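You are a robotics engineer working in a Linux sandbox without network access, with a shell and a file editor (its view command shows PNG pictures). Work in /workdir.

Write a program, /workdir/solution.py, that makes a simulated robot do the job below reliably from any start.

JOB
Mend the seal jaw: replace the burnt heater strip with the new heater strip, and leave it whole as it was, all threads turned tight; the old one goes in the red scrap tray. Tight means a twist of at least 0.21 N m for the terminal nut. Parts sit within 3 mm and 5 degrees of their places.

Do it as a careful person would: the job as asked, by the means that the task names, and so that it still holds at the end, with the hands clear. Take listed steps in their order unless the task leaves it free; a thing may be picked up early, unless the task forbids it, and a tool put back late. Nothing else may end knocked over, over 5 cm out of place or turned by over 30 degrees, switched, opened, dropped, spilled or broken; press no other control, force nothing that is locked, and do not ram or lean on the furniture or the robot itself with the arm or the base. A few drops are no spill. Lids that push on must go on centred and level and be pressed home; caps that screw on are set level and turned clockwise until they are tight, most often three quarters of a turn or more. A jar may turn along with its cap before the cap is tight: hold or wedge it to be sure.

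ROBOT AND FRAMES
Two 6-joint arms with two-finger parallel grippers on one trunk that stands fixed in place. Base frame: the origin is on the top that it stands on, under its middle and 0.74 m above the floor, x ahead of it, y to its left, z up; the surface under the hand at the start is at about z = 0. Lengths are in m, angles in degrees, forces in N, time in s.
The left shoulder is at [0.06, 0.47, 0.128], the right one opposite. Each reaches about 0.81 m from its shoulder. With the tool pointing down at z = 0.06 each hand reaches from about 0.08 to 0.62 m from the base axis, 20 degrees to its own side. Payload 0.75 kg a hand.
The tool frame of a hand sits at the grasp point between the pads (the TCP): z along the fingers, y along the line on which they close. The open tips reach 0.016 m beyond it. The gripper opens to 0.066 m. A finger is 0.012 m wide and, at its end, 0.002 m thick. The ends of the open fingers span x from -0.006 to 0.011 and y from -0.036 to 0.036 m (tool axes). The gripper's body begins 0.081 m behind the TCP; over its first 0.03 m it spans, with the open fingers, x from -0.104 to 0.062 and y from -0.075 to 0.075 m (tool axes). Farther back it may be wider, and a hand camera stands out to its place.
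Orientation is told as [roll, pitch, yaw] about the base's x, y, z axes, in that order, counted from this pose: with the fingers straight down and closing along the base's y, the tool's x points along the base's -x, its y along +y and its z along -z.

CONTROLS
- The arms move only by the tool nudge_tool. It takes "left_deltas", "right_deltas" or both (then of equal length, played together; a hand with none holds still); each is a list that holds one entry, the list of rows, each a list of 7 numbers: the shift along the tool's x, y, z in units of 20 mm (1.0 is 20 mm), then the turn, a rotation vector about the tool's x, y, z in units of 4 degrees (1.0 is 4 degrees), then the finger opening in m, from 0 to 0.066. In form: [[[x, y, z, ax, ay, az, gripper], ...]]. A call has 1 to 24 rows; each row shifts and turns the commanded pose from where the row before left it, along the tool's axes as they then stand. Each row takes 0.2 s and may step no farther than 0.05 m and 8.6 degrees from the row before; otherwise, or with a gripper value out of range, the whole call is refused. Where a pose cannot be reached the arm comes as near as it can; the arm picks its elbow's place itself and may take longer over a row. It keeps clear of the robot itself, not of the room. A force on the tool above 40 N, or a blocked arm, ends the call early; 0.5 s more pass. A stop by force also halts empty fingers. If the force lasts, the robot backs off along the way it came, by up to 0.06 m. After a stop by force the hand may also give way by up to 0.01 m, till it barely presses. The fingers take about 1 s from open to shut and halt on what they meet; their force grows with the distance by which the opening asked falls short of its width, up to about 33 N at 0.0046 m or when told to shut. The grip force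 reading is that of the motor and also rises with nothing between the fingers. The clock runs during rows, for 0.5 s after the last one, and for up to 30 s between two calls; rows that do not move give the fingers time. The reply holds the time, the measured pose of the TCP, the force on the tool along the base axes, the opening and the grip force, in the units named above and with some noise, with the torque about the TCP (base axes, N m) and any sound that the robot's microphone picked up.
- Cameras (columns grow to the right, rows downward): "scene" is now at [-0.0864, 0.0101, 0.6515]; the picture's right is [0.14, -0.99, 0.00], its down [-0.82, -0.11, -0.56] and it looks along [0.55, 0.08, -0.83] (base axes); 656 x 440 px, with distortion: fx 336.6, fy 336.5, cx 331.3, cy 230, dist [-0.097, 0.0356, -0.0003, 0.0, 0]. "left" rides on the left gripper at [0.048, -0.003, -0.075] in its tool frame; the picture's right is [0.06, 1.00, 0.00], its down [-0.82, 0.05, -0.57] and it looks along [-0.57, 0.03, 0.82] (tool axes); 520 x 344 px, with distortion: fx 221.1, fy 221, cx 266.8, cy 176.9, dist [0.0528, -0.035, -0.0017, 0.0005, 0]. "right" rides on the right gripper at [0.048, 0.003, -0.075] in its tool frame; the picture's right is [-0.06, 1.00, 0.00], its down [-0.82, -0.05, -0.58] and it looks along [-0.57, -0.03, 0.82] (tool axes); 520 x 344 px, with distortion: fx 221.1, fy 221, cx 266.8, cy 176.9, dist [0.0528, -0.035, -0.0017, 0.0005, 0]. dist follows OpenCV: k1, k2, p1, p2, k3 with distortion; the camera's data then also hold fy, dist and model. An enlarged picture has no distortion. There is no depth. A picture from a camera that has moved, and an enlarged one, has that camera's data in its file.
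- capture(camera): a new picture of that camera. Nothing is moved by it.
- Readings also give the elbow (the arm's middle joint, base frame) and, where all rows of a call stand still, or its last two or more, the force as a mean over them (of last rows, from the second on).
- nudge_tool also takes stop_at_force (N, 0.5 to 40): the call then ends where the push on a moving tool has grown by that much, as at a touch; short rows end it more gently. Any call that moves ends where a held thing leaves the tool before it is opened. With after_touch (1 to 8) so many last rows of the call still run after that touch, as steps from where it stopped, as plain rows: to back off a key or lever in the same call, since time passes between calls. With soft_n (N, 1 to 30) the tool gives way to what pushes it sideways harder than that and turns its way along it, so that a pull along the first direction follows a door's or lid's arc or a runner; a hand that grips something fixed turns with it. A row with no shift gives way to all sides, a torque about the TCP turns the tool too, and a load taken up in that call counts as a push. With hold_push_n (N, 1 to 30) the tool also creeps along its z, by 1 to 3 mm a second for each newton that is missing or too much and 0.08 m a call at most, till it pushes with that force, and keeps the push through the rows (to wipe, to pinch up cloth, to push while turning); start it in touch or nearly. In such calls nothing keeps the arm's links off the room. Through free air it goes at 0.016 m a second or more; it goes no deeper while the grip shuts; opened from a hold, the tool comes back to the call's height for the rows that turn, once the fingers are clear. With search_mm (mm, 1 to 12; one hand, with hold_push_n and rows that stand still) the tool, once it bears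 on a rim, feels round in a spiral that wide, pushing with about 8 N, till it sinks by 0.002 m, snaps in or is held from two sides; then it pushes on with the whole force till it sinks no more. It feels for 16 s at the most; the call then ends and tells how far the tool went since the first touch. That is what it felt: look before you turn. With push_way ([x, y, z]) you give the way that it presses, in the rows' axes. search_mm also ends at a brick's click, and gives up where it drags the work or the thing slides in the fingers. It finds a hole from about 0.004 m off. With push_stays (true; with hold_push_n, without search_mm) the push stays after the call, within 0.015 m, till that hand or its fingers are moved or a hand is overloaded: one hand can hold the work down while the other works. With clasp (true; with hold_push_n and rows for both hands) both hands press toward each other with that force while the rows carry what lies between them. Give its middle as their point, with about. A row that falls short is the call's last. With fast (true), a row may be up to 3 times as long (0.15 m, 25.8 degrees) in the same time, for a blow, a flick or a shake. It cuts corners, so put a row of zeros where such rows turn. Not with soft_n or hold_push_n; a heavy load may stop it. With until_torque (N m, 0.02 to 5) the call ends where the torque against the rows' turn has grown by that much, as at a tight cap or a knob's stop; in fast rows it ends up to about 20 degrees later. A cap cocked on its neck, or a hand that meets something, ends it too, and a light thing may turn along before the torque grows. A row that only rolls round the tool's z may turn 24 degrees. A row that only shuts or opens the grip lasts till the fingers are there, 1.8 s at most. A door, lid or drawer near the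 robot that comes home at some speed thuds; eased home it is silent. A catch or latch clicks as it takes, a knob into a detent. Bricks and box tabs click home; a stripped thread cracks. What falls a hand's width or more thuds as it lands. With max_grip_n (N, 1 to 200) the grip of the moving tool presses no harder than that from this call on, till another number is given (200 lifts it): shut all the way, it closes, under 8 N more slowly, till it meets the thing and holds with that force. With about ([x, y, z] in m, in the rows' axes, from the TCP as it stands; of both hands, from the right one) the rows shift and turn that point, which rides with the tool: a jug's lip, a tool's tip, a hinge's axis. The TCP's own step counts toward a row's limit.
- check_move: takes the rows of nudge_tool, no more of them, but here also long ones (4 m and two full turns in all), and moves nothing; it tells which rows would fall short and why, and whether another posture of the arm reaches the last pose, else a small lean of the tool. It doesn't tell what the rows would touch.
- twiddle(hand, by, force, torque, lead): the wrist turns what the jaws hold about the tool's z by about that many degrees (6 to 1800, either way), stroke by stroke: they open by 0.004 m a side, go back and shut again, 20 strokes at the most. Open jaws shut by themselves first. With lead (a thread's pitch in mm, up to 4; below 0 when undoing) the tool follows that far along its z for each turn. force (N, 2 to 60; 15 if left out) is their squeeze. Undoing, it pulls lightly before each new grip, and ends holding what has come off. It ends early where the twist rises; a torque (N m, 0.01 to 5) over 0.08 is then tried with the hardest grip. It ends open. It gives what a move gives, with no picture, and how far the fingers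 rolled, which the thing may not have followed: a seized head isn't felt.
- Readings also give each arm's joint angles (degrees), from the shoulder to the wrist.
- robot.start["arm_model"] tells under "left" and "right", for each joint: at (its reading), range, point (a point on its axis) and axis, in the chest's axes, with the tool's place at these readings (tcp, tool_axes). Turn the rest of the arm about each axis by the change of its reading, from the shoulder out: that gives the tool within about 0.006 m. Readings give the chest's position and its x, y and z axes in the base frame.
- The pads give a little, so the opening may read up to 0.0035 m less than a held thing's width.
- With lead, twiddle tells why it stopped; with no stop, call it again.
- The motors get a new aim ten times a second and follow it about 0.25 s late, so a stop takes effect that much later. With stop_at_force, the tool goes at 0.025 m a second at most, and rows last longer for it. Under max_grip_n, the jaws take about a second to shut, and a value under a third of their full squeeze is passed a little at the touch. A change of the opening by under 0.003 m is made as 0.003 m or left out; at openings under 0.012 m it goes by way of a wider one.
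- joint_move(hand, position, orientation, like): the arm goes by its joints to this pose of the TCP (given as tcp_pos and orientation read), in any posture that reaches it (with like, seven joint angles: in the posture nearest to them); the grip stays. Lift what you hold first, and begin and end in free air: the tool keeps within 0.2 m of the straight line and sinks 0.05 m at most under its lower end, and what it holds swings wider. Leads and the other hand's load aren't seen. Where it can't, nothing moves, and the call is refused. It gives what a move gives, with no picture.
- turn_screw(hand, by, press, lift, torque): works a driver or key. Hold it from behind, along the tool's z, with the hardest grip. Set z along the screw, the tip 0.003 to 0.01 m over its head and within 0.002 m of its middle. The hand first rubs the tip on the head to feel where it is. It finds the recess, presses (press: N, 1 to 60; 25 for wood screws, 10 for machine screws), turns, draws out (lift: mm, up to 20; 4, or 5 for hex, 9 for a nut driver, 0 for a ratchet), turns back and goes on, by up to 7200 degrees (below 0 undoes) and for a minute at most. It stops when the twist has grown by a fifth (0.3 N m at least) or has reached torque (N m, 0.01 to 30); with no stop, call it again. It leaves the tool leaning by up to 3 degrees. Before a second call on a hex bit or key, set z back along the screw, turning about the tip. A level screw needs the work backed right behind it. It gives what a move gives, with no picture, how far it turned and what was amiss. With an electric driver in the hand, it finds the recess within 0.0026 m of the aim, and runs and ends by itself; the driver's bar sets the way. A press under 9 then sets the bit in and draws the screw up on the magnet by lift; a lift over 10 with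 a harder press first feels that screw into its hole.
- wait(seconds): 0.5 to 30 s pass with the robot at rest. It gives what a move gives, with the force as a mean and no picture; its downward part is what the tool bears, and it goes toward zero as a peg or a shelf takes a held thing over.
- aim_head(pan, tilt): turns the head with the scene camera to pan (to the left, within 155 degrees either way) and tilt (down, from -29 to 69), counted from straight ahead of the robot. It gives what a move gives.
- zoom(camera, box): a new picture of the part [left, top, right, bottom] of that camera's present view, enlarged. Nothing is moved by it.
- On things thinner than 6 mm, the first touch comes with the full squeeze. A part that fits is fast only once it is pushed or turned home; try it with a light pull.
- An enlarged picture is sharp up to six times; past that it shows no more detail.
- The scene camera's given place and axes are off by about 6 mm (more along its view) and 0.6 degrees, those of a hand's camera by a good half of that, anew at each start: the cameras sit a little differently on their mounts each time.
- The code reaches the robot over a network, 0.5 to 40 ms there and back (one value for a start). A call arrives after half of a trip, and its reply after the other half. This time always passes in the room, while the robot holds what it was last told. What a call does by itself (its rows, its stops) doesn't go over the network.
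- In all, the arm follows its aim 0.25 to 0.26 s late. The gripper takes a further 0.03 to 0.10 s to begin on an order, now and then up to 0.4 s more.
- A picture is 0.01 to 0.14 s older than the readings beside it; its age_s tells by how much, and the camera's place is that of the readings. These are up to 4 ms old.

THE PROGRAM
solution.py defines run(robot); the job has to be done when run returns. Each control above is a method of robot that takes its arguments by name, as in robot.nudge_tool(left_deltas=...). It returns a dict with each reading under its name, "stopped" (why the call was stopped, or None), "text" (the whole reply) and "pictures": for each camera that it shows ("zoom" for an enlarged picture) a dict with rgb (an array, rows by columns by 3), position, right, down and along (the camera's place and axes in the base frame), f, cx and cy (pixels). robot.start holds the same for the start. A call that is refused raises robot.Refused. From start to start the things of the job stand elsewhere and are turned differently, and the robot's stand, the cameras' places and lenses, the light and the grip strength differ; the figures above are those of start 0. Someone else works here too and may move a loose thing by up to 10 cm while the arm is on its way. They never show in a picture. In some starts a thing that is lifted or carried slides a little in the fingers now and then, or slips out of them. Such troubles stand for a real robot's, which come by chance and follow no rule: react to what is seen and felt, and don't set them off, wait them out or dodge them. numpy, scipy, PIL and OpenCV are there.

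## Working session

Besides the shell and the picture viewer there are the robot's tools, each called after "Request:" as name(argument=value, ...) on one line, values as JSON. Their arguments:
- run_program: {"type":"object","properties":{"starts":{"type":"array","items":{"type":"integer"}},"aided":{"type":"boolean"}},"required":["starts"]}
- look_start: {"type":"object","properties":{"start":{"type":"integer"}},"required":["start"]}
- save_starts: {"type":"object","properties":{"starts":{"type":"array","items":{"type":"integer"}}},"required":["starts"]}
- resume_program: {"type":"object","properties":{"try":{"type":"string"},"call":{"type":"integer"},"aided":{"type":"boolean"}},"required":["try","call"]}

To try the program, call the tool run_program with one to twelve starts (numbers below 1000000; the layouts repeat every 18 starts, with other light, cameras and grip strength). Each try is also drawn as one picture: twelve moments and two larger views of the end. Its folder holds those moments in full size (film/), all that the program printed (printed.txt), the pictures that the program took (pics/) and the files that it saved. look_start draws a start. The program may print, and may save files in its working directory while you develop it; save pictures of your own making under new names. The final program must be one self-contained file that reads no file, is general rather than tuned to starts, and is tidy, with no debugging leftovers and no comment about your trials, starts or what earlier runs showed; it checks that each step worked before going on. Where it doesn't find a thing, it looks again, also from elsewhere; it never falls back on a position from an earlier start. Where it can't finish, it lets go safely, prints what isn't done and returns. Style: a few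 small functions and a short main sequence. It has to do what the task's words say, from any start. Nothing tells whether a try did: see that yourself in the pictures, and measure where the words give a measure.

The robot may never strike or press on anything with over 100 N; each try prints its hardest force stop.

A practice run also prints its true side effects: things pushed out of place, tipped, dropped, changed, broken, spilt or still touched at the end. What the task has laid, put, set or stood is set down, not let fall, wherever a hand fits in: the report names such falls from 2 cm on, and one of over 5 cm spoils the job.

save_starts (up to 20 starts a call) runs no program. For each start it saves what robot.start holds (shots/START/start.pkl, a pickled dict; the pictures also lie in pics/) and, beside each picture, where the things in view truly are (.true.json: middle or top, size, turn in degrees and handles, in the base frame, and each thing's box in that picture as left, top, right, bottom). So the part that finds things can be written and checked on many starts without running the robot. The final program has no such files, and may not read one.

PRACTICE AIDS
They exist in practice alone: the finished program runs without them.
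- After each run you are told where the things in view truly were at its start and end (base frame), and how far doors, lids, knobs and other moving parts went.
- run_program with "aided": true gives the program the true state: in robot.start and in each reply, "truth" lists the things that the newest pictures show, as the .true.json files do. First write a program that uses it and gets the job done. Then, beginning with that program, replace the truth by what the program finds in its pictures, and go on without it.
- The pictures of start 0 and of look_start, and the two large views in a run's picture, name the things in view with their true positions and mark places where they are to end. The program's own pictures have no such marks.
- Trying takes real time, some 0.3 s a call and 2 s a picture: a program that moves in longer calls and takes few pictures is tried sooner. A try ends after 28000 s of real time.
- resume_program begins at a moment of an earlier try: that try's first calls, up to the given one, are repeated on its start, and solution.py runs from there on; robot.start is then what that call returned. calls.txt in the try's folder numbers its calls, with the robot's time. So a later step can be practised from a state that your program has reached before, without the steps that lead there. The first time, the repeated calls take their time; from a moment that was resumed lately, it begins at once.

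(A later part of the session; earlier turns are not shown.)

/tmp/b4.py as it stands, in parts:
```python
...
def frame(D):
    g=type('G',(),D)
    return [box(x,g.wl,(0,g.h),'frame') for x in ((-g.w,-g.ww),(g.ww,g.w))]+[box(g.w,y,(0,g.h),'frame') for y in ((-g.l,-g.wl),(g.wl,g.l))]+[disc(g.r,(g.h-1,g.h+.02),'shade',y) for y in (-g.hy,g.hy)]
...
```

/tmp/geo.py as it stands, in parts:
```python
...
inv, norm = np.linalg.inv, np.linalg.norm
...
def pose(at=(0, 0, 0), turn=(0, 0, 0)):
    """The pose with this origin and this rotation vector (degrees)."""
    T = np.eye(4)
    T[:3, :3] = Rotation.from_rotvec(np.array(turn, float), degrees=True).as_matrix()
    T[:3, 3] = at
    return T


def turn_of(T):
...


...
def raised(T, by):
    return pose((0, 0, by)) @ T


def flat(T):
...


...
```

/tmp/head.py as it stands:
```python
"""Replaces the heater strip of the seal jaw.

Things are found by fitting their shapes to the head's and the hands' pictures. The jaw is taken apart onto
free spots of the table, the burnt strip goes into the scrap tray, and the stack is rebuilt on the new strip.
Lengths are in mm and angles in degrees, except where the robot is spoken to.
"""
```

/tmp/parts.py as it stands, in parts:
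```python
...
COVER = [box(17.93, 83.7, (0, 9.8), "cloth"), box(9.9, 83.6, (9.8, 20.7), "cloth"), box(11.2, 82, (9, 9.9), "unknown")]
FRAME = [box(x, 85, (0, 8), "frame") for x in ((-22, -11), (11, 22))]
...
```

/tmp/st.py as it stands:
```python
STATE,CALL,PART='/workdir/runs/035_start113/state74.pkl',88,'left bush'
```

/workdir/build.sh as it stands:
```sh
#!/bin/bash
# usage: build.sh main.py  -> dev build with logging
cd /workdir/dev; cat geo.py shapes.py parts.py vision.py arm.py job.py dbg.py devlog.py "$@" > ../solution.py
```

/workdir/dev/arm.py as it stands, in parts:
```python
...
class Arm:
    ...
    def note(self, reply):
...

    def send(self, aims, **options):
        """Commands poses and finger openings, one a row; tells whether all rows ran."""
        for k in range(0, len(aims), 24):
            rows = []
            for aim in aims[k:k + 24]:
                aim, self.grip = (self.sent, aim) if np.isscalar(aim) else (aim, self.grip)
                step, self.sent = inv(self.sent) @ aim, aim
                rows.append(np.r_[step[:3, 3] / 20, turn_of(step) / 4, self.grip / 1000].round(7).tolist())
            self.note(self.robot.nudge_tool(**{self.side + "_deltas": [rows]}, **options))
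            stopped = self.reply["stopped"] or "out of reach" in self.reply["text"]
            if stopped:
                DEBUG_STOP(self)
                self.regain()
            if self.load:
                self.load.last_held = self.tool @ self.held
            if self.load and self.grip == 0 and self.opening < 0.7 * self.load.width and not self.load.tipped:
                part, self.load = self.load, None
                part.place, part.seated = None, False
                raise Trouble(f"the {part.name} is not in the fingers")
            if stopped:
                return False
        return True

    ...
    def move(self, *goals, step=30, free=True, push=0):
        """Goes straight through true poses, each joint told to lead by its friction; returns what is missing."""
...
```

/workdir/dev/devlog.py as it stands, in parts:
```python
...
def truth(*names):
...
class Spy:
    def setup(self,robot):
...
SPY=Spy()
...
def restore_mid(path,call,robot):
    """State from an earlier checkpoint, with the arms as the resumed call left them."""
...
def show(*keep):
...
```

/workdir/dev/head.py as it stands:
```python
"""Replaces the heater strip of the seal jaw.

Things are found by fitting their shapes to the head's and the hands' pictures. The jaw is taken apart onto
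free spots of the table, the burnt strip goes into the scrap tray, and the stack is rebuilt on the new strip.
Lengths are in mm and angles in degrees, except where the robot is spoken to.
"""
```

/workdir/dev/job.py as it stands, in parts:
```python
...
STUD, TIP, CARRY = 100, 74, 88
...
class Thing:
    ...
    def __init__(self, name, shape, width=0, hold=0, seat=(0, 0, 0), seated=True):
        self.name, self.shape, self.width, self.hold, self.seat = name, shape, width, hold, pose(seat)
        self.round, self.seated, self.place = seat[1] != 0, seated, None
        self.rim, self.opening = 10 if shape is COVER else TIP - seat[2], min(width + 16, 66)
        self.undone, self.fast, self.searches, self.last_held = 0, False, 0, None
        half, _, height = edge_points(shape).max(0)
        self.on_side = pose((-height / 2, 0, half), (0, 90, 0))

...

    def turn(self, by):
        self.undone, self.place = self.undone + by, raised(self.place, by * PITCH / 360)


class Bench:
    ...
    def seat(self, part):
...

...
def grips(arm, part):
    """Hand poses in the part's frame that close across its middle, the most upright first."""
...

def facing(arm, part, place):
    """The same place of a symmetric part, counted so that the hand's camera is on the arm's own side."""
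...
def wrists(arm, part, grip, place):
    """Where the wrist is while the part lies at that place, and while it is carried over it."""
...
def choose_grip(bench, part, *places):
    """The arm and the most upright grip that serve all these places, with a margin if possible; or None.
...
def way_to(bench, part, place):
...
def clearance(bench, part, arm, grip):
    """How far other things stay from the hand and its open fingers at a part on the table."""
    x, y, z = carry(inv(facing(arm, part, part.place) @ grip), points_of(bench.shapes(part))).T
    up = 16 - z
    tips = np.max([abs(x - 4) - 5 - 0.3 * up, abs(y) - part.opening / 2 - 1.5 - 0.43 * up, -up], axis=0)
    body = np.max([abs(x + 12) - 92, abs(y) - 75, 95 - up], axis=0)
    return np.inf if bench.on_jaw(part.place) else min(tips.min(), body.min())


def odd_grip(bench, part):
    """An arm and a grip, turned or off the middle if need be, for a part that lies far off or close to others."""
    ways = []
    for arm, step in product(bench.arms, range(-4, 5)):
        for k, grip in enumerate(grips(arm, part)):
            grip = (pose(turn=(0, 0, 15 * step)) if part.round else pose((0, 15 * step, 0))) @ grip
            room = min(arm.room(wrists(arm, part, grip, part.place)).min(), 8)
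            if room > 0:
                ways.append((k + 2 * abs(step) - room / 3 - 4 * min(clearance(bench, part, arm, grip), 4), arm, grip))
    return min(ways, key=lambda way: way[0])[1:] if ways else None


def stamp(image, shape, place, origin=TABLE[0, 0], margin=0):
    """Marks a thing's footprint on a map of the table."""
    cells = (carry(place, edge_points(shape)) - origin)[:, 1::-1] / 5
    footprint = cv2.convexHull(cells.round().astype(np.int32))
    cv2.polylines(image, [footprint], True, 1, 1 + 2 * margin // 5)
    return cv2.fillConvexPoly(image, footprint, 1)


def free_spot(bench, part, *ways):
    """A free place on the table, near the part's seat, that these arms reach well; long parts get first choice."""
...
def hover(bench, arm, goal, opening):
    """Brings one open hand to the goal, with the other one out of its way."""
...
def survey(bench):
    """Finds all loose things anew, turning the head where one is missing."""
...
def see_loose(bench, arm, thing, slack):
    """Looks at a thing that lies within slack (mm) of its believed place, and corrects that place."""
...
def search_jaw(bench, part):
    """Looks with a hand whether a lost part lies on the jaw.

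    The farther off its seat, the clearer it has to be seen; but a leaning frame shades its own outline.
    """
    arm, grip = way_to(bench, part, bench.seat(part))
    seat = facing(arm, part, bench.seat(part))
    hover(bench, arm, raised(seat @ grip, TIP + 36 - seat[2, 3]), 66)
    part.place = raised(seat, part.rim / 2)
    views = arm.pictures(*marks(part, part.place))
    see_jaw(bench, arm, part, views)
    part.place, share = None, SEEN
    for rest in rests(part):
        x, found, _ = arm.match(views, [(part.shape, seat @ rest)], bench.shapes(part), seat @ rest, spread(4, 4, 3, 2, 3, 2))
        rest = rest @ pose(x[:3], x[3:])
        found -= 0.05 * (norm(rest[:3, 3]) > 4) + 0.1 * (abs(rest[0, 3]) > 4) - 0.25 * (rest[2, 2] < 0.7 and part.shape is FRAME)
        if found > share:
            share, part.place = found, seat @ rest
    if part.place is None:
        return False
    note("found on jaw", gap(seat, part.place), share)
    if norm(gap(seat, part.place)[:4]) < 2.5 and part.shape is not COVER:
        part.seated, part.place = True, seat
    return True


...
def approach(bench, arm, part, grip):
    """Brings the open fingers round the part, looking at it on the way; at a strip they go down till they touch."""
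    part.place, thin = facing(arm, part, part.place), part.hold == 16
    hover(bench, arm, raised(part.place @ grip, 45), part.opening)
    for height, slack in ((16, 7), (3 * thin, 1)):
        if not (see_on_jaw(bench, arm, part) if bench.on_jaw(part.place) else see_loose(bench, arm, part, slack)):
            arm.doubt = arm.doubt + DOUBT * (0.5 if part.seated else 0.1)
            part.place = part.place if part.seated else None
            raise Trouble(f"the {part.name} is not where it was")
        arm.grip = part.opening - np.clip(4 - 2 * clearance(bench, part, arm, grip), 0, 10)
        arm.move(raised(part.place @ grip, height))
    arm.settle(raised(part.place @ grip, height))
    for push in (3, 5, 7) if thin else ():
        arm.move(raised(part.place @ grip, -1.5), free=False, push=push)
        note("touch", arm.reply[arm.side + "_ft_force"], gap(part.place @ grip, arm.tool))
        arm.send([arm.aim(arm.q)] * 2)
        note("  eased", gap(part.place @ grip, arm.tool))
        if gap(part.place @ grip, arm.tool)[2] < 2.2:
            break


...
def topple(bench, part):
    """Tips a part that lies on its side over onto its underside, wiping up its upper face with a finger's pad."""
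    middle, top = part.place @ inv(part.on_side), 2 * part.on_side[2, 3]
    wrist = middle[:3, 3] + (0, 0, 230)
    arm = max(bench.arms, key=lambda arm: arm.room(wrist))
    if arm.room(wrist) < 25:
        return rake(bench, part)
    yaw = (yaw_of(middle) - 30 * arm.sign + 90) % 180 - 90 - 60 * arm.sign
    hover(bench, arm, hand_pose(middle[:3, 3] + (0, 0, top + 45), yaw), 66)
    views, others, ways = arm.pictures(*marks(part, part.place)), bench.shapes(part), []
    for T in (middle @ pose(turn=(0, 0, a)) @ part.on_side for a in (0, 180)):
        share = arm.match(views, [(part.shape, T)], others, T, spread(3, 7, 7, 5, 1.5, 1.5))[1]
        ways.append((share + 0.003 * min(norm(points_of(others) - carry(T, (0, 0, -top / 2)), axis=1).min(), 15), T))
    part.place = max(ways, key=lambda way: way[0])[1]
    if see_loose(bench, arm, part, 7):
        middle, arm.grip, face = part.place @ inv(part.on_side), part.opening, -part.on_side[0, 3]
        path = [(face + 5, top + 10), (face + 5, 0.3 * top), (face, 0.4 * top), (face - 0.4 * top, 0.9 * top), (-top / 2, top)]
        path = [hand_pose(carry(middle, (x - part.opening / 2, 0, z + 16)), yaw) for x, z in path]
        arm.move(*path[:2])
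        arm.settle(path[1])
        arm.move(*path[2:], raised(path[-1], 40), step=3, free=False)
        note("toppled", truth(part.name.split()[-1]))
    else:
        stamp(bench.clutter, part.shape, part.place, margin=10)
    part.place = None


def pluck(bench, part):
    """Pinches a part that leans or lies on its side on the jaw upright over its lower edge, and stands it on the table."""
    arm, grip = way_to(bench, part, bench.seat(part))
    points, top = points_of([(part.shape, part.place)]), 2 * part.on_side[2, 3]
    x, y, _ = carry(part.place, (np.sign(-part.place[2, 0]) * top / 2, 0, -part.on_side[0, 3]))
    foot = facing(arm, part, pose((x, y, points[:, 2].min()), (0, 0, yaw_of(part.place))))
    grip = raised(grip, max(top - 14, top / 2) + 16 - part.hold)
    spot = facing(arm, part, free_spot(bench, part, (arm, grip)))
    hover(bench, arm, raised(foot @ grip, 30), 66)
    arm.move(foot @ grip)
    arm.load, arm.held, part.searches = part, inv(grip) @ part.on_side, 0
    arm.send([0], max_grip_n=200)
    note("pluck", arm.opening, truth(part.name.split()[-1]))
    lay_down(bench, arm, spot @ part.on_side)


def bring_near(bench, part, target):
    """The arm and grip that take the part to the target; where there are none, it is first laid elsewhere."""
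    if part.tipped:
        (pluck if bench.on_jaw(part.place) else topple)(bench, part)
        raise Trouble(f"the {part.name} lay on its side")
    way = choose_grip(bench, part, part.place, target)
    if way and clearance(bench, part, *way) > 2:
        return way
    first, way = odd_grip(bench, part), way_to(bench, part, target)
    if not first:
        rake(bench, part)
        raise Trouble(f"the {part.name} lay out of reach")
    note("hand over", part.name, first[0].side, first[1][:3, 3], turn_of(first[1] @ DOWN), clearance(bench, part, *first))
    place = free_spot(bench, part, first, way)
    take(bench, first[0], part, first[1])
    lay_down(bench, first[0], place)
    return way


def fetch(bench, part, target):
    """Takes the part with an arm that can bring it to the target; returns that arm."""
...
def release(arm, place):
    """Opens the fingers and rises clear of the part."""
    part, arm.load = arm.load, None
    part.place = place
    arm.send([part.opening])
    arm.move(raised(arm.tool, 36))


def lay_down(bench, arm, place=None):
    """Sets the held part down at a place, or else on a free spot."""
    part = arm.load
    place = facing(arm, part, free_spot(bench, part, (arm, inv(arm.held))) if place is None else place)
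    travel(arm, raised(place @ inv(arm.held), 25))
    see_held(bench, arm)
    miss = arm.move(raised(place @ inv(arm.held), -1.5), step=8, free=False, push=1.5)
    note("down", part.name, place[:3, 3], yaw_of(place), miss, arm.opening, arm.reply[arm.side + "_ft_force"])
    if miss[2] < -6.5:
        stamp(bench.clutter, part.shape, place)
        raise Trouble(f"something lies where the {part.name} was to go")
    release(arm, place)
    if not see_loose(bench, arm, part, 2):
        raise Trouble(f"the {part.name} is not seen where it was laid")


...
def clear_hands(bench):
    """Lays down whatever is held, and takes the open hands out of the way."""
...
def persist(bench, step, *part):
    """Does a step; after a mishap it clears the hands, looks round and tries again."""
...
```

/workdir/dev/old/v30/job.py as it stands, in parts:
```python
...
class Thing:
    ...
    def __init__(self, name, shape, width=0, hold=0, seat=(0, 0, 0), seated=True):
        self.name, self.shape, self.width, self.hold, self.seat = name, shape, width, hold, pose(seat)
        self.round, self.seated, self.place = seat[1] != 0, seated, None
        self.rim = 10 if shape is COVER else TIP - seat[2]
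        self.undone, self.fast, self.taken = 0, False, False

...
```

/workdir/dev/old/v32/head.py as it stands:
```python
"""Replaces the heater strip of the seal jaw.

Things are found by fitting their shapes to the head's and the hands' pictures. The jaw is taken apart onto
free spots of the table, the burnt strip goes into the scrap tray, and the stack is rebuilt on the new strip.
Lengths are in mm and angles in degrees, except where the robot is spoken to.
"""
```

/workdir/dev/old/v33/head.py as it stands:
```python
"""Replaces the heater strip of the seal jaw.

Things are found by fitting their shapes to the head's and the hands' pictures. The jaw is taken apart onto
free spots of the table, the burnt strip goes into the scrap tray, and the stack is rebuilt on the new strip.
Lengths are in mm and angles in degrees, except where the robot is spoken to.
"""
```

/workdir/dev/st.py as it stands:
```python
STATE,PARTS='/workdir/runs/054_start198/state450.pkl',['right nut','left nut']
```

```bash
cd /workdir; sed -i 's/- 0.25 \* (rest\[2, 2\] < 0.7/- 0.2 * (rest[2, 2] < 0.7/' dev/job.py; cat > dev/e33.py <<'E'
def run(robot):
    robot=SPY.setup(robot); bench=restore_mid(STATE,CALL,robot); T=bench.T; part=T[PART]
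    part.place,part.seated,part.last_held=None,False,pose(LAST)
    try:
        clear_hands(bench); survey(bench)
        print(persist(bench,take_off,part))
        print(persist(bench,lambda b,p: lay_down(b,fetch(b,p,b.seat(p))),part))
    finally: show()
E
echo "STATE,CALL,PART,LAST='/workdir/runs/057_start255/state162.pkl',195,'frame',(193,-100,90)" > dev/st.py; ./build.sh st.py e33.py
```

```text
(no output)
```

Request:
resume_program(try="057_start255", call=195, aided=true)

```text
start 255: the program ran to its end; ended at 727 s after 323 calls; force stops 3, the hardest at 47 N; side effects: none; picture: runs/058_start255/film.png
truly, at the start (base frame, m): new heater strip middle [0.213, -0.291, 0.005], turned 44.0 degrees; seal cover middle [0.2, -0.1, 0.047], turned -90.0 degrees; clamp frame middle [0.2, -0.1, 0.05], turned -90.0 degrees; terminal nut middle [0.2, 0.0, 0.073], turned -90.0 degrees; terminal nut middle [0.2, -0.2, 0.073], turned -90.0 degrees; red scrap tray top [0.31, 0.18, 0.004], turned -90.0 degrees; red scrap tray middle [0.31, 0.18, 0.015], turned -90.0 degrees; leaflet middle [0.522, -0.058, 0.133], turned -87.0 degrees
truly, at the end (base frame, m): new heater strip middle [0.213, -0.291, 0.005], turned 44.0 degrees; seal cover middle [0.201, -0.098, 0.047], turned -90.0 degrees; clamp frame middle [0.154, -0.102, 0.008], turned -90.0 degrees; ceramic bush middle [0.198, 0.253, 0.006], turned -89.0 degrees; ceramic bush middle [0.292, -0.167, 0.006], turned -90.0 degrees; terminal nut middle [0.426, 0.218, 0.008], turned -105.0 degrees; terminal nut middle [0.386, -0.309, 0.008], turned 37.0 degrees; burnt heater strip middle [0.2, -0.099, 0.041], turned -90.0 degrees; red scrap tray top [0.31, 0.18, 0.004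], turned -90.0 degrees; red scrap tray middle [0.31, 0.18, 0.015], turned -90.0 degrees; leaflet middle [0.522, -0.058, 0.133], turned -87.0 degrees

spot frame 0.05 (array([383.67, 105.8 ,  -0.16]), np.float64(-47.0258739258273), np.float64(0.9999999999999999))
spot frame 0.08 (array([ 451.86, -221.72,   -0.86]), np.float64(-39.22921314043736), np.float64(0.9999999999999999))
spot frame 0.59 (array([ 214.85, -107.51,   23.2 ]), np.float64(-0.29652106479552287), np.float64(2.220446049250313e-16))
spot frame 0.04 (array([409.9 , 120.1 ,  -0.07]), np.float64(-40.10729137844435), np.float64(0.9999999999999999))
TROUBLE 380 the frame is lost
spot frame 0.73 (array([ 143.94, -101.16,    2.01]), np.float64(-0.3331407834515593), np.float64(1.0))
hand over frame right [ 0.   -2.23 17.51] [ 6.28 -6.28 89.84] -17.903530489614724
!! 405 ['time: 621.5', "right hand out of reach, approached as far as the arm can: row 1 (row 1: the arm would meet the robot's body; short by 0.015 m and 1.0 degrees)", 
TROUBLE 406 the right arm was stopped on its way
hand over frame right [  0.   -62.23  17.51] [ 6.28 -6.28 89.84] -12.386628731014675
!! 430 ['time: 643.0', "right joints allow a turn about the tool's z of: [180.0, -160.0]", 'stops so far: 1, the hardest at 47 N', 'stopped in row 3 (right hand): the for
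TROUBLE 431 the right arm was stopped on its way
hand over frame right [  0.   -62.23  17.51] [ 6.28 -6.28 89.84] -10.702811387600033
!! 447 ['time: 658.8', "right joints allow a turn about the tool's z of: [190.0, -160.0]", 'stops so far: 2, the hardest at 47 N', 'stopped in row 3 (right hand): the for
TROUBLE 448 the right arm was stopped on its way
hand over frame right [  0.   -64.41  17.71] [ 12.56 -12.56  89.36] -7.707168344926455
TROUBLE 474 the frame is not in the fingers
spot frame 0.82 (array([ 148.57, -101.16,   -0.14]), np.float64(-0.8084032020650216), np.float64(1.0))
hand over frame right [ 0.   -2.23 17.51] [ 6.28 -6.28 89.84] -19.487918845057465
!! 495 ['time: 708.7', "right hand out of reach, approached as far as the arm can: row 1 (row 1: the arm would meet the robot's body; short by 0.007 m and 0.0 degrees)", 
TROUBLE 496 the right arm was stopped on its way
hand over frame right [  0.41 -65.47  17.7 ] [ 16.87 -14.52  89.  ] -5.456609217402104
!! 517 ['time: 726.3', "right joints allow a turn about the tool's z of: [200.0, -150.0]", 'stops so far: 3, the hardest at 47 N', 'stopped in row 3 (right hand): the for
TROUBLE 518 the right arm was stopped on its way

cost {'joint_move': (7, 8, 5), 'nudge_tool': (48, 213, 270), 'aim_head': (15, 27, 126), 'capture': (34, 39, 0), 'zoom': (219, 400, 0)} real 931
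```

```bash
cd /workdir; grep -v "^  \[" runs/058_start255/notes.txt | cut -c1-220 | head -40; cat runs/058_start255/printed.txt | head -5; sed -n 195,200p runs/058_start255/calls.txt; grep -n "FRAME share" runs/058_start255/notes.txt | awk '$6>0.45' | cut -c1-140 | head
```

```text
spot frame 0.22 (array([275.48, 210.53,  -0.43]), np.float64(-1.1979529249671985), np.float64(1.0))
spot frame 0.4 (array([270.41, 190.85,   0.02]), np.float64(-0.6236432835419567), np.float64(1.0))
spot frame 0.22 (array([277.48, 216.01,  -0.15]), np.float64(-1.4655633022868404), np.float64(1.0))
found on jaw [ -9.97   2.36  18.2   -0.53 -63.06   0.02] 0.5992699668443457
pluck 0.0 [('clamp frame', [0.15, -0.102, 0.008], -90.0, 9)]
down frame [ 340.99 -125.     22.  ] -0.0 [ 1.86  1.5   3.92  0.63 -0.52  0.  ] 0.0 [-2.1, -1.4, -2.9]
TROUBLE 255 the frame is not seen where it was laid
spot frame 0.79 (array([ 144.04, -100.73,    2.33]), np.float64(-0.40889351423343584), np.float64(1.0))
spot frame 0.73 (array([ 142.42, -103.83,    0.78]), np.float64(-0.34457512748665653), np.float64(1.0))
spot frame 0.68 (array([ 148.53, -100.91,   -1.04]), np.float64(-0.2615627934115663), np.float64(1.0))
== 304 t=456.0 take_off frame [('clamp frame', [0.15, -0.102, 0.008], -90.0, 9)]
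TROUBLE 311 the frame lay on its side
spot frame 0.73 (array([ 143.89, -101.02,    2.25]), np.float64(-0.3267374710034163), np.float64(1.0))
spot frame 0.75 (array([ 142.44, -103.79,    0.75]), np.float64(-0.33490696820195487), np.float64(1.0))
spot frame 0.69 (array([147.37, -99.04,   2.44]), np.float64(-0.32249471915825795), np.float64(1.0))
spot frame 0.05 (array([383.67, 105.8 ,  -0.16]), np.float64(-47.0258739258273), np.float64(0.9999999999999999))
spot frame 0.08 (array([ 451.86, -221.72,   -0.86]), np.float64(-39.22921314043736), np.float64(0.9999999999999999))
spot frame 0.59 (array([ 214.85, -107.51,   23.2 ]), np.float64(-0.29652106479552287), np.float64(2.220446049250313e-16))
spot frame 0.04 (array([409.9 , 120.1 ,  -0.07]), np.float64(-40.10729137844435), np.float64(0.9999999999999999))
TROUBLE 380 the frame is lost
spot frame 0.73 (array([ 143.94, -101.16,    2.01]), np.float64(-0.3331407834515593), np.float64(1.0))
hand over frame right [ 0.   -2.23 17.51] [ 6.28 -6.28 89.84] -17.903530489614724
!! 405 ['time: 621.5', "right hand out of reach, approached as far as the arm can: row 1 (row 1: the arm would meet the robot's body; short by 0.015 m and 1.0 degrees)", "right joints allow a turn about the tool's z of: 
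TROUBLE 406 the right arm was stopped on its way
hand over frame right [  0.   -62.23  17.51] [ 6.28 -6.28 89.84] -12.386628731014675
!! 430 ['time: 643.0', "right joints allow a turn about the tool's z of: [180.0, -160.0]", 'stops so far: 1, the hardest at 47 N', 'stopped in row 3 (right hand): the force on the tool passed its limit at 47 N (the readi
TROUBLE 431 the right arm was stopped on its way
hand over frame right [  0.   -62.23  17.51] [ 6.28 -6.28 89.84] -10.702811387600033
!! 447 ['time: 658.8', "right joints allow a turn about the tool's z of: [190.0, -160.0]", 'stops so far: 2, the hardest at 47 N', 'stopped in row 3 (right hand): the force on the tool passed its limit at 40 N (the readi
TROUBLE 448 the right arm was stopped on its way
hand over frame right [  0.   -64.41  17.71] [ 12.56 -12.56  89.36] -7.707168344926455
TROUBLE 474 the frame is not in the fingers
spot frame 0.82 (array([ 148.57, -101.16,   -0.14]), np.float64(-0.8084032020650216), np.float64(1.0))
hand over frame right [ 0.   -2.23 17.51] [ 6.28 -6.28 89.84] -19.487918845057465
!! 495 ['time: 708.7', "right hand out of reach, approached as far as the arm can: row 1 (row 1: the arm would meet the robot's body; short by 0.007 m and 0.0 degrees)", "right joints allow a turn about the tool's z of: 
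TROUBLE 496 the right arm was stopped on its way
hand over frame right [  0.41 -65.47  17.7 ] [ 16.87 -14.52  89.  ] -5.456609217402104
!! 517 ['time: 726.3', "right joints allow a turn about the tool's z of: [200.0, -150.0]", 'stops so far: 3, the hardest at 47 N', 'stopped in row 3 (right hand): the force on the tool passed its limit at 40 N (the readi
TROUBLE 518 the right arm was stopped on its way
Mishap: the frame is not seen where it was laid.
True
Mishap: the frame lay on its side.
Mishap: the frame is lost.
Mishap: the right arm was stopped on its way.
195 325.9 s joint_move
196 326.7 s joint_move
197 327.4 s joint_move
198 328.3 s nudge_tool
199 332.5 s nudge_tool
200 333.5 s aim_head
54:  [242] t=385.5 FRAME share 0.55 x [-0.22  2.25  1.76  0.16  4.93 -0.09] sd [1.73 1.89 0.91 0.39 0.43 0.69]
71:  [267] t=415.4 FRAME share 0.79 x [ 2.04 -0.73  2.33 -0.14 -0.12 -0.41] sd [0.52 0.33 1.52 0.47 0.49 0.18]
88:  [285] t=436.5 FRAME share 0.73 x [ 2.42 -1.83  0.78 -0.09 -0.08 -0.34] sd [0.57 0.43 1.63 0.46 0.5  0.18]
90:  [287] t=436.5 FRAME share 0.71 x [ 0.5  21.99  0.68 -0.03 -0.08 -0.33] sd [0.58 0.45 1.65 0.46 0.5  0.18]
101:  [299] t=456.0 FRAME share 0.68 x [ 1.38 -1.19  2.5  -0.1  -0.06 -0.33] sd [0.69 0.51 1.94 0.49 0.5  0.21]
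103:  [301] t=456.0 FRAME share 0.68 x [ 0.53 21.09 -1.04  0.07 -0.06 -0.26] sd [0.88 0.73 2.48 0.49 0.5  0.21]
120:  [322] t=486.5 FRAME share 0.69 x [ 2.06 -0.96  1.88 -0.13 -0.08 -0.37] sd [0.54 0.36 1.57 0.48 0.49 0.18]
122:  [324] t=486.5 FRAME share 0.73 x [-0.11 22.98  2.25 -0.1  -0.1  -0.33] sd [0.53 0.37 1.55 0.47 0.49 0.18]
136:  [339] t=507.0 FRAME share 0.75 x [ 2.44 -1.79  0.75 -0.09 -0.08 -0.33] sd [0.57 0.42 1.62 0.46 0.5  0.18]
148:  [352] t=524.9 FRAME share 0.69 x [ 1.37 -1.04  2.44 -0.1  -0.06 -0.32] sd [0.7  0.51 1.95 0.49 0.5  0.21]
```

View /workdir/runs/058_start255/film.png

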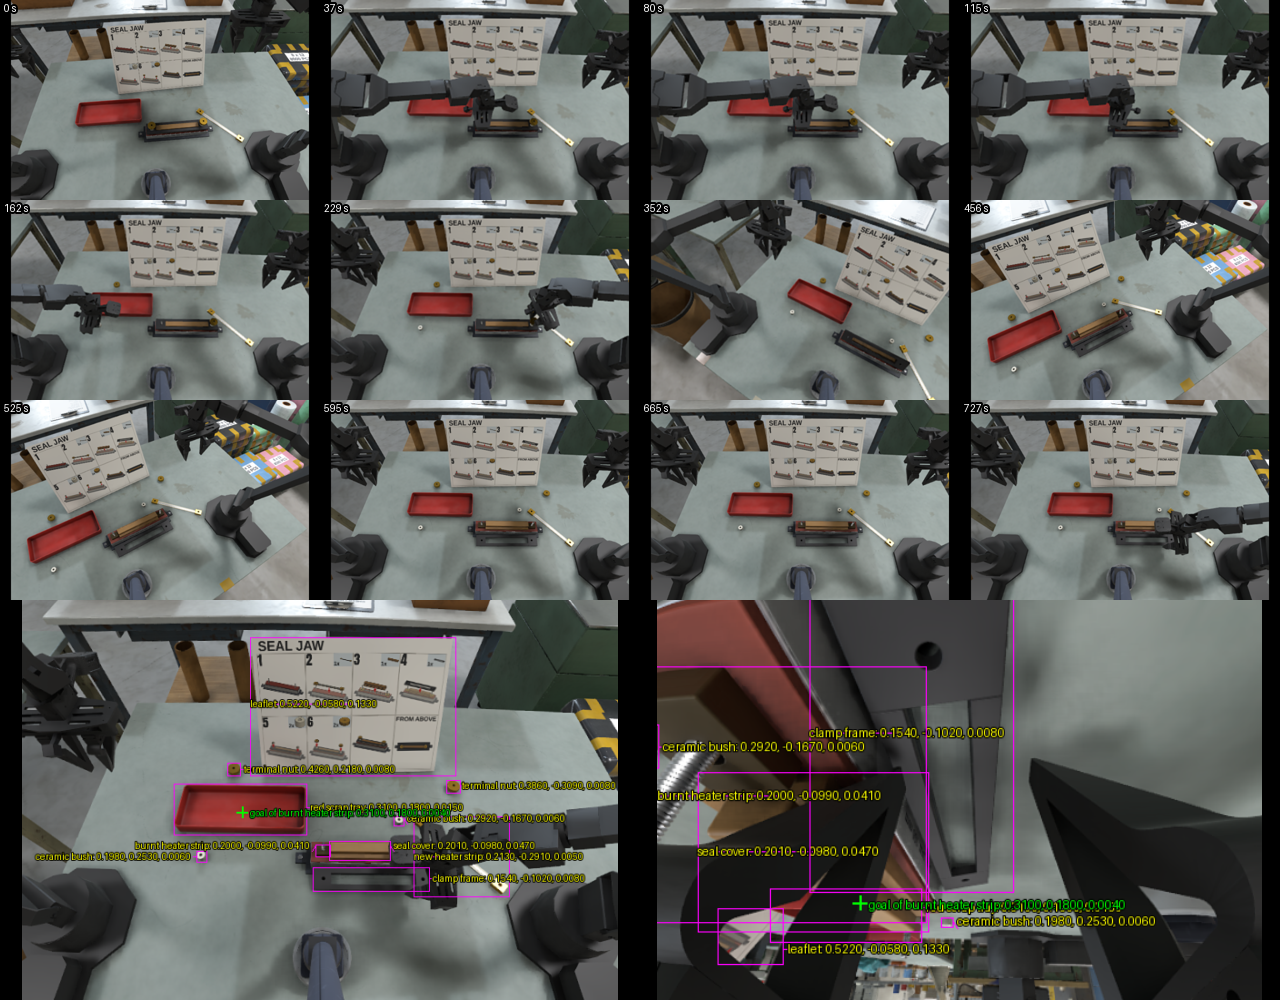

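```bash
cd /workdir; grep -n "\.opening\|\.width" dev/job.py | grep -v note | cut -c1-170; python3 - <<'E'
p='dev/job.py'; s=open(p).read()
def rep(a,b,n=1):
    global s
    assert s.count(a)==n,(a,s.count(a)); s=s.replace(a,b)
rep("self.rim, self.opening = 10 if shape is COVER else TIP - seat[2], min(width + 16, 66)","self.rim = 10 if shape is COVER else TIP - seat[2]")
rep("""    def turn(self, by):""","""    def span(self, grip):
        \"\"\"What comes between the fingers: the whole width, or off the middle one rail of the frame.\"\"\"
        return 11 if self.shape is FRAME and abs(grip[0, 3]) > 10 else self.width

    def turn(self, by):""")
rep("abs(y) - part.opening / 2 - 1.5 - 0.43 * up","abs(y) - part.span(grip) / 2 - 9.5 - 0.43 * up")
rep(s[s.index("def odd_grip("):s.index("def stamp(")],'''def odd_grip(bench, part):
    """An arm and a grip, turned or off the middle if need be, for a part that lies far off or close to others."""
    ways = []
    for arm, step, rail in product(bench.arms, range(-4, 5), (0, -1, 1) if part.shape is FRAME else (0,)):
        for k, grip in enumerate(grips(arm, part)):
            grip = (pose(turn=(0, 0, 15 * step)) if part.round else pose((16.5 * rail, 15 * step, 0))) @ grip
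            room = min(arm.room(wrists(arm, part, grip, part.place)).min(), 8)
            clear = min(clearance(bench, part, arm, grip), 4) if room > 0 else -np.inf
            if clear > -6:
                ways.append((k + 2 * abs(step) + 8 * abs(rail) - room / 3 - 4 * clear, arm, grip))
    return min(ways, key=lambda way: way[0])[1:] if ways else None


''')
rep("raised(part.place @ grip, 45), part.opening)","raised(part.place @ grip, 45), part.span(grip) + 16)")
rep("arm.grip = part.opening - np.clip(4 - 2 * clearance(bench, part, arm, grip), 0, 10)","arm.grip = part.span(grip) + np.clip(12 + 2 * clearance(bench, part, arm, grip), 6, 16)")
rep("middle, arm.grip, face = part.place @ inv(part.on_side), part.opening, -part.on_side[0, 3]","middle, arm.grip, face = part.place @ inv(part.on_side), part.width + 16, -part.on_side[0, 3]")
rep("(x - part.opening / 2, 0, z + 16)","(x - arm.grip / 2, 0, z + 16)")
rep("    arm.send([part.opening])\n","    arm.send([part.span(inv(arm.held)) + 16])\n")
rep('''    if not see_loose(bench, arm, part, 2):
''','''    if not see_loose(bench, arm, part, 2):
        part.place = None
''')
rep(s[s.index("def pluck("):s.index("def bring_near(")],'''def pluck(bench, part):
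    """Pinches a part that leans or lies on its side on the jaw by its upper edge, and stands it on the table."""
    pinch = raised(part.on_side, 12 - 2 * part.on_side[2, 3])
    edge = part.place @ pose(turn=(0, 0, 180 * (part.place[2, 0] > 0))) @ inv(pinch)
    edge = edge if choose_grip(bench, part, edge) else flat(edge)
    arm, grip = way_to(bench, part, edge)
    edge, grip = facing(arm, part, edge), raised(grip, 16 - part.hold)
    spot = facing(arm, part, free_spot(bench, part, (arm, raised(grip, 30))))
    hover(bench, arm, edge @ raised(grip, 35), 36)
    arm.move(edge @ grip)
    arm.load, arm.held, part.searches = part, inv(grip) @ pinch, 0
    arm.send([0], max_grip_n=200)
    note("pluck", arm.opening, turn_of(edge), truth(part.name.split()[-1]))
    lay_down(bench, arm, spot @ part.on_side)


''')
rep('lay out of reach")','lay out of the fingers\' reach")')
open(p,'w').write(s)
p='dev/arm.py'; s=open(p).read()
rep("self.opening < 0.7 * self.load.width and not","self.opening < 0.7 * self.load.span(inv(self.held)) and not")
open(p,'w').write(s)
E
grep -n "part.opening" dev/*.py | grep -E "job|arm"; ./build.sh st.py e33.py
```

```text
12:        self.name, self.shape, self.width, self.hold, self.seat = name, shape, width, hold, pose(seat)
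14:        self.rim, self.opening = 10 if shape is COVER else TIP - seat[2], min(width + 16, 66)
108:    tips = np.max([abs(x - 4) - 5 - 0.3 * up, abs(y) - part.opening / 2 - 1.5 - 0.43 * up, -up], axis=0)
139:            stamp(taken, thing.shape, thing.place, margin=0 if thing.width else 10)
196:    view.camera, view.fingers = camera, [(fingers(arm.opening), arm.tool)] if arm else []
282:    twins = [t.place for t in bench.things if t is not thing and t.width == thing.width and t.place is not None]
451:    if not arm.send([nut.width + 12] + back + [0], max_grip_n=200 if way > 0 else 18):
488:    arm.send([nut.width + 12])
523:            arm.send([nut.width + 12])
533:    hover(bench, arm, raised(part.place @ grip, 45), part.opening)
539:        arm.grip = part.opening - np.clip(4 - 2 * clearance(bench, part, arm, grip), 0, 10)
628:        middle, arm.grip, face = part.place @ inv(part.on_side), part.opening, -part.on_side[0, 3]
630:        path = [hand_pose(carry(middle, (x - part.opening / 2, 0, z + 16)), yaw) for x, z in path]
689:    arm.send([part.opening])
847:            arm.send([min(arm.opening + 16, 66)])
```

Request:
resume_program(try="057_start255", call=195, aided=true)

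```text
start 255: the program ran to its end; ended at 672 s after 249 calls; force stops 0; side effects: none; picture: runs/059_start255/film.png
truly, at the start (base frame, m): new heater strip middle [0.213, -0.291, 0.005], turned 44.0 degrees; seal cover middle [0.2, -0.1, 0.047], turned -90.0 degrees; clamp frame middle [0.2, -0.1, 0.05], turned -90.0 degrees; terminal nut middle [0.2, 0.0, 0.073], turned -90.0 degrees; terminal nut middle [0.2, -0.2, 0.073], turned -90.0 degrees; red scrap tray top [0.31, 0.18, 0.004], turned -90.0 degrees; red scrap tray middle [0.31, 0.18, 0.015], turned -90.0 degrees; leaflet middle [0.522, -0.058, 0.133], turned -87.0 degrees
truly, at the end (base frame, m): new heater strip middle [0.213, -0.291, 0.005], turned 44.0 degrees; seal cover middle [0.198, -0.1, 0.047], turned -90.0 degrees; clamp frame middle [0.336, -0.131, 0.004], turned -89.0 degrees; ceramic bush middle [0.198, 0.253, 0.006], turned -89.0 degrees; ceramic bush middle [0.292, -0.167, 0.006], turned -90.0 degrees; terminal nut middle [0.426, 0.218, 0.008], turned -105.0 degrees; terminal nut middle [0.386, -0.309, 0.008], turned 37.0 degrees; burnt heater strip middle [0.199, -0.1, 0.041], turned -90.0 degrees; red scrap tray top [0.31, 0.18, 0.004], turned -90.0 degrees; leaflet middle [0.533, -0.056, 0.133], turned -86.0 degrees; red scrap tray middle [0.31, 0.18, 0.015], turned -90.0 degrees
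896588625), np.float64(2.220446049250313e-16))
found on jaw [-10.02   2.19  18.07  -0.37 -63.03  -0.01] 0.6234640962236331
pluck 7.2 [ 0.4  26.97 -0.42] [('clamp frame', [0.189, -0.099, 0.067], -90.0, 62)]
down frame [ 340.99 -125.     22.  ] -0.0 [-1.56  1.32 -0.78 -0.   -0.14  0.29] 7.2 [3.6, 4.6, 4.2]
TROUBLE 256 the frame lay on its side
== 266 t=418.5 take_off frame [('clamp frame', [0.351, -0.131, 0.022], -90.0, 90)]
toppled [('clamp frame', [0.371, -0.133, 0.081], -89.0, 69)]
TROUBLE 280 the frame lay on its side
spot frame 0.22 (array([ 376.94, -477.93,    0.06]), np.float64(-89.82734873298433), np.float64(1.0))
spot frame 0.25 (array([289.09, 550.29,  21.9 ]), np.float64(89.19054937138789), np.float64(2.220446049250313e-16))
spot frame 0.24 (array([ 397.1 , -492.23,   21.68]), np.float64(-90.01901405008462), np.float64(2.220446049250313e-16))
spot frame 0.36 (array([386.61,  65.45,  21.87]), np.float64(2.1931770467116074), np.float64(2.2204460492503128e-16))
spot frame 0.25 (array([420.69, -56.06,  22.26]), np.float64(96.44861456655435), np.float64(2.220446049250313e-16))
spot frame 0.52 (array([285.41, -87.98,  21.72]), np.float64(-90.794046522011), np.float64(2.220446049250313e-16))
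spot frame 0.33 (array([367.69, -89.88,  22.52]), np.float64(-90.82268812752066), np.float64(2.2204460492503128e-16))
TROUBLE 349 the frame is lost
spot frame 0.89 (array([ 348.82, -123.78,    0.75]), np.float64(-89.05036838529254), np.float64(1.0))
fetch frame right [ 0. -0. 90.]
TROUBLE 368 the frame is not where it was
spot frame 0.81 (array([ 348.44, -123.92,    1.53]), np.float64(-89.13587126836417), np.float64(1.0))
fetch frame right [ 0. -0. 90.]
shut frame 42.9 [ 0.44  0.   16.41] [-0.19  0.01  0.1 ]
lift [-0.63  0.32  2.53  0.36 -0.34  0.03] 42.9
down frame [ 345. -125.    0.] -0.0 [ 0.18  1.49  2.47  0.4  -0.42  0.14] 42.9 [2.8, 1.4, -1.3]
TROUBLE 406 the frame is not seen where it was laid
spot frame 0.96 (array([ 335.45, -120.91,   -1.41]), np.float64(-1.7570493793244772), np.float64(0.9999999999999999))
fetch frame right [ 0. -0. 90.]
shut frame 43.3 [ 0.15  0.   17.13] [-0.38  0.31 -0.08]
lift [ 0.87 -0.88  3.9   0.3  -0.42 -0.28] 43.3
down frame [ 345. -125.    0.] -0.0 [ 1.02  0.47 -1.37 -0.05 -0.14 -0.11] 42.9 [-6.5, -8.6, 0.6]
== 444 t=671.5 <lambda> frame [('clamp frame', [0.336, -0.131, 0.004], -89.0, 0)]

cost {'joint_move': (2, 2, 2), 'nudge_tool': (51, 183, 258), 'aim_head': (10, 16, 87), 'capture': (29, 30, 0), 'zoom': (157, 286, 0)} real 719
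```

```bash
cd /workdir; ls; ls dev; wc -l dev/*.py | tail -80; cat build.sh final.py
```

```text
build.sh
dev
final.py
montage.py
pics
runs
shots
solution.py
start0
arm.py
b1.py
b2.py
b3.py
b4.py
b5.py
b6.py
b7.py
b8.py
b9.py
ba.py
ba1.pkl
ba2.pkl
cheat.py
dbg.py
devlog.py
e10.py
e11.py
e12.py
e20.py
e21.py
e22.py
e23.py
e24.py
e25.py
e26.py
e27.py
e28.py
e29.py
e3.py
e30.py
e31.py
e32.py
e33.py
e4.py
e5.py
e6.py
e7.py
e8.py
e9.py
geo.py
head.py
inject.py
items1.pkl
items2.pkl
job.py
main.py
obs4.pkl
off.py
old
parts.py
parts_rib.py
s1.py
s2.py
s3.py
s4.py
s5.py
s6.py
s7.py
s8.py
s9.py
scanset.pkl
shapes.py
st.py
t20.py
t21.py
t22.py
t23.py
t24.py
t25.py
t26.py
t27.py
t28.py
t29.py
t30.py
t31.py
t32.py
t33.py
t34.py
t35.py
t36.py
t37.py
t38.py
t60.py
t61.py
vision.py
   216 dev/arm.py
    20 dev/b1.py
     9 dev/b2.py
    13 dev/b3.py
    20 dev/b4.py
     8 dev/b5.py
    15 dev/b6.py
    10 dev/b7.py
    28 dev/b8.py
     7 dev/b9.py
    55 dev/ba.py
     7 dev/cheat.py
    20 dev/dbg.py
    65 dev/devlog.py
    25 dev/e10.py
    17 dev/e11.py
    14 dev/e12.py
    20 dev/e20.py
    25 dev/e21.py
    24 dev/e22.py
    22 dev/e23.py
    12 dev/e24.py
     6 dev/e25.py
     7 dev/e26.py
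     7 dev/e27.py
     5 dev/e28.py
    17 dev/e29.py
    16 dev/e3.py
     5 dev/e30.py
     7 dev/e31.py
     6 dev/e32.py
     8 dev/e33.py
    20 dev/e4.py
    30 dev/e5.py
    17 dev/e6.py
     9 dev/e7.py
    22 dev/e8.py
    30 dev/e9.py
    59 dev/geo.py
     6 dev/head.py
    29 dev/inject.py
   880 dev/job.py
    11 dev/main.py
     9 dev/off.py
    26 dev/parts.py
    27 dev/parts_rib.py
    10 dev/s1.py
    14 dev/s2.py
    16 dev/s3.py
    11 dev/s4.py
     9 dev/s5.py
    28 dev/s6.py
     7 dev/s7.py
     4 dev/s8.py
    46 dev/s9.py
    47 dev/shapes.py
     1 dev/st.py
    19 dev/t20.py
    21 dev/t21.py
    41 dev/t22.py
    15 dev/t23.py
    11 dev/t24.py
    17 dev/t25.py
    19 dev/t26.py
    20 dev/t27.py
    34 dev/t28.py
     8 dev/t29.py
    41 dev/t30.py
    16 dev/t31.py
    14 dev/t32.py
    18 dev/t33.py
    13 dev/t34.py
    20 dev/t35.py
    44 dev/t36.py
    19 dev/t37.py
    44 dev/t38.py
    17 dev/t60.py
     5 dev/t61.py
   221 dev/vision.py
  2781 total
#!/bin/bash
# usage: build.sh main.py  -> dev build with logging
cd /workdir/dev; cat geo.py shapes.py parts.py vision.py arm.py job.py dbg.py devlog.py "$@" > ../solution.py
import re,ast
parts=[open(f'/workdir/dev/{f}.py').read().strip('\n') for f in 'geo shapes parts vision arm job main'.split()]
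s=open('/workdir/dev/head.py').read()+parts[0]+'\n\n\n'+parts[1]+'\n\n\n'+'\n\n\n'.join(parts[2:])+'\n'
out=[l for l in s.split('\n') if not re.match(r'\s*((note|DEBUG\w*|checkpoint)\(|t0 = arm\.tool|robot = SPY)',l)]
s='\n'.join(out)
s=s.replace('        miss = arm.move(raised(part.place @ grip, -depth)','        arm.move(raised(part.place @ grip, -depth)')
s=re.sub(r'\n{4,}','\n\n\n',s)
ast.parse(s); open('/workdir/solution.py','w').write(s); print(len(out),'lines; longest',max(map(len,out)))
```

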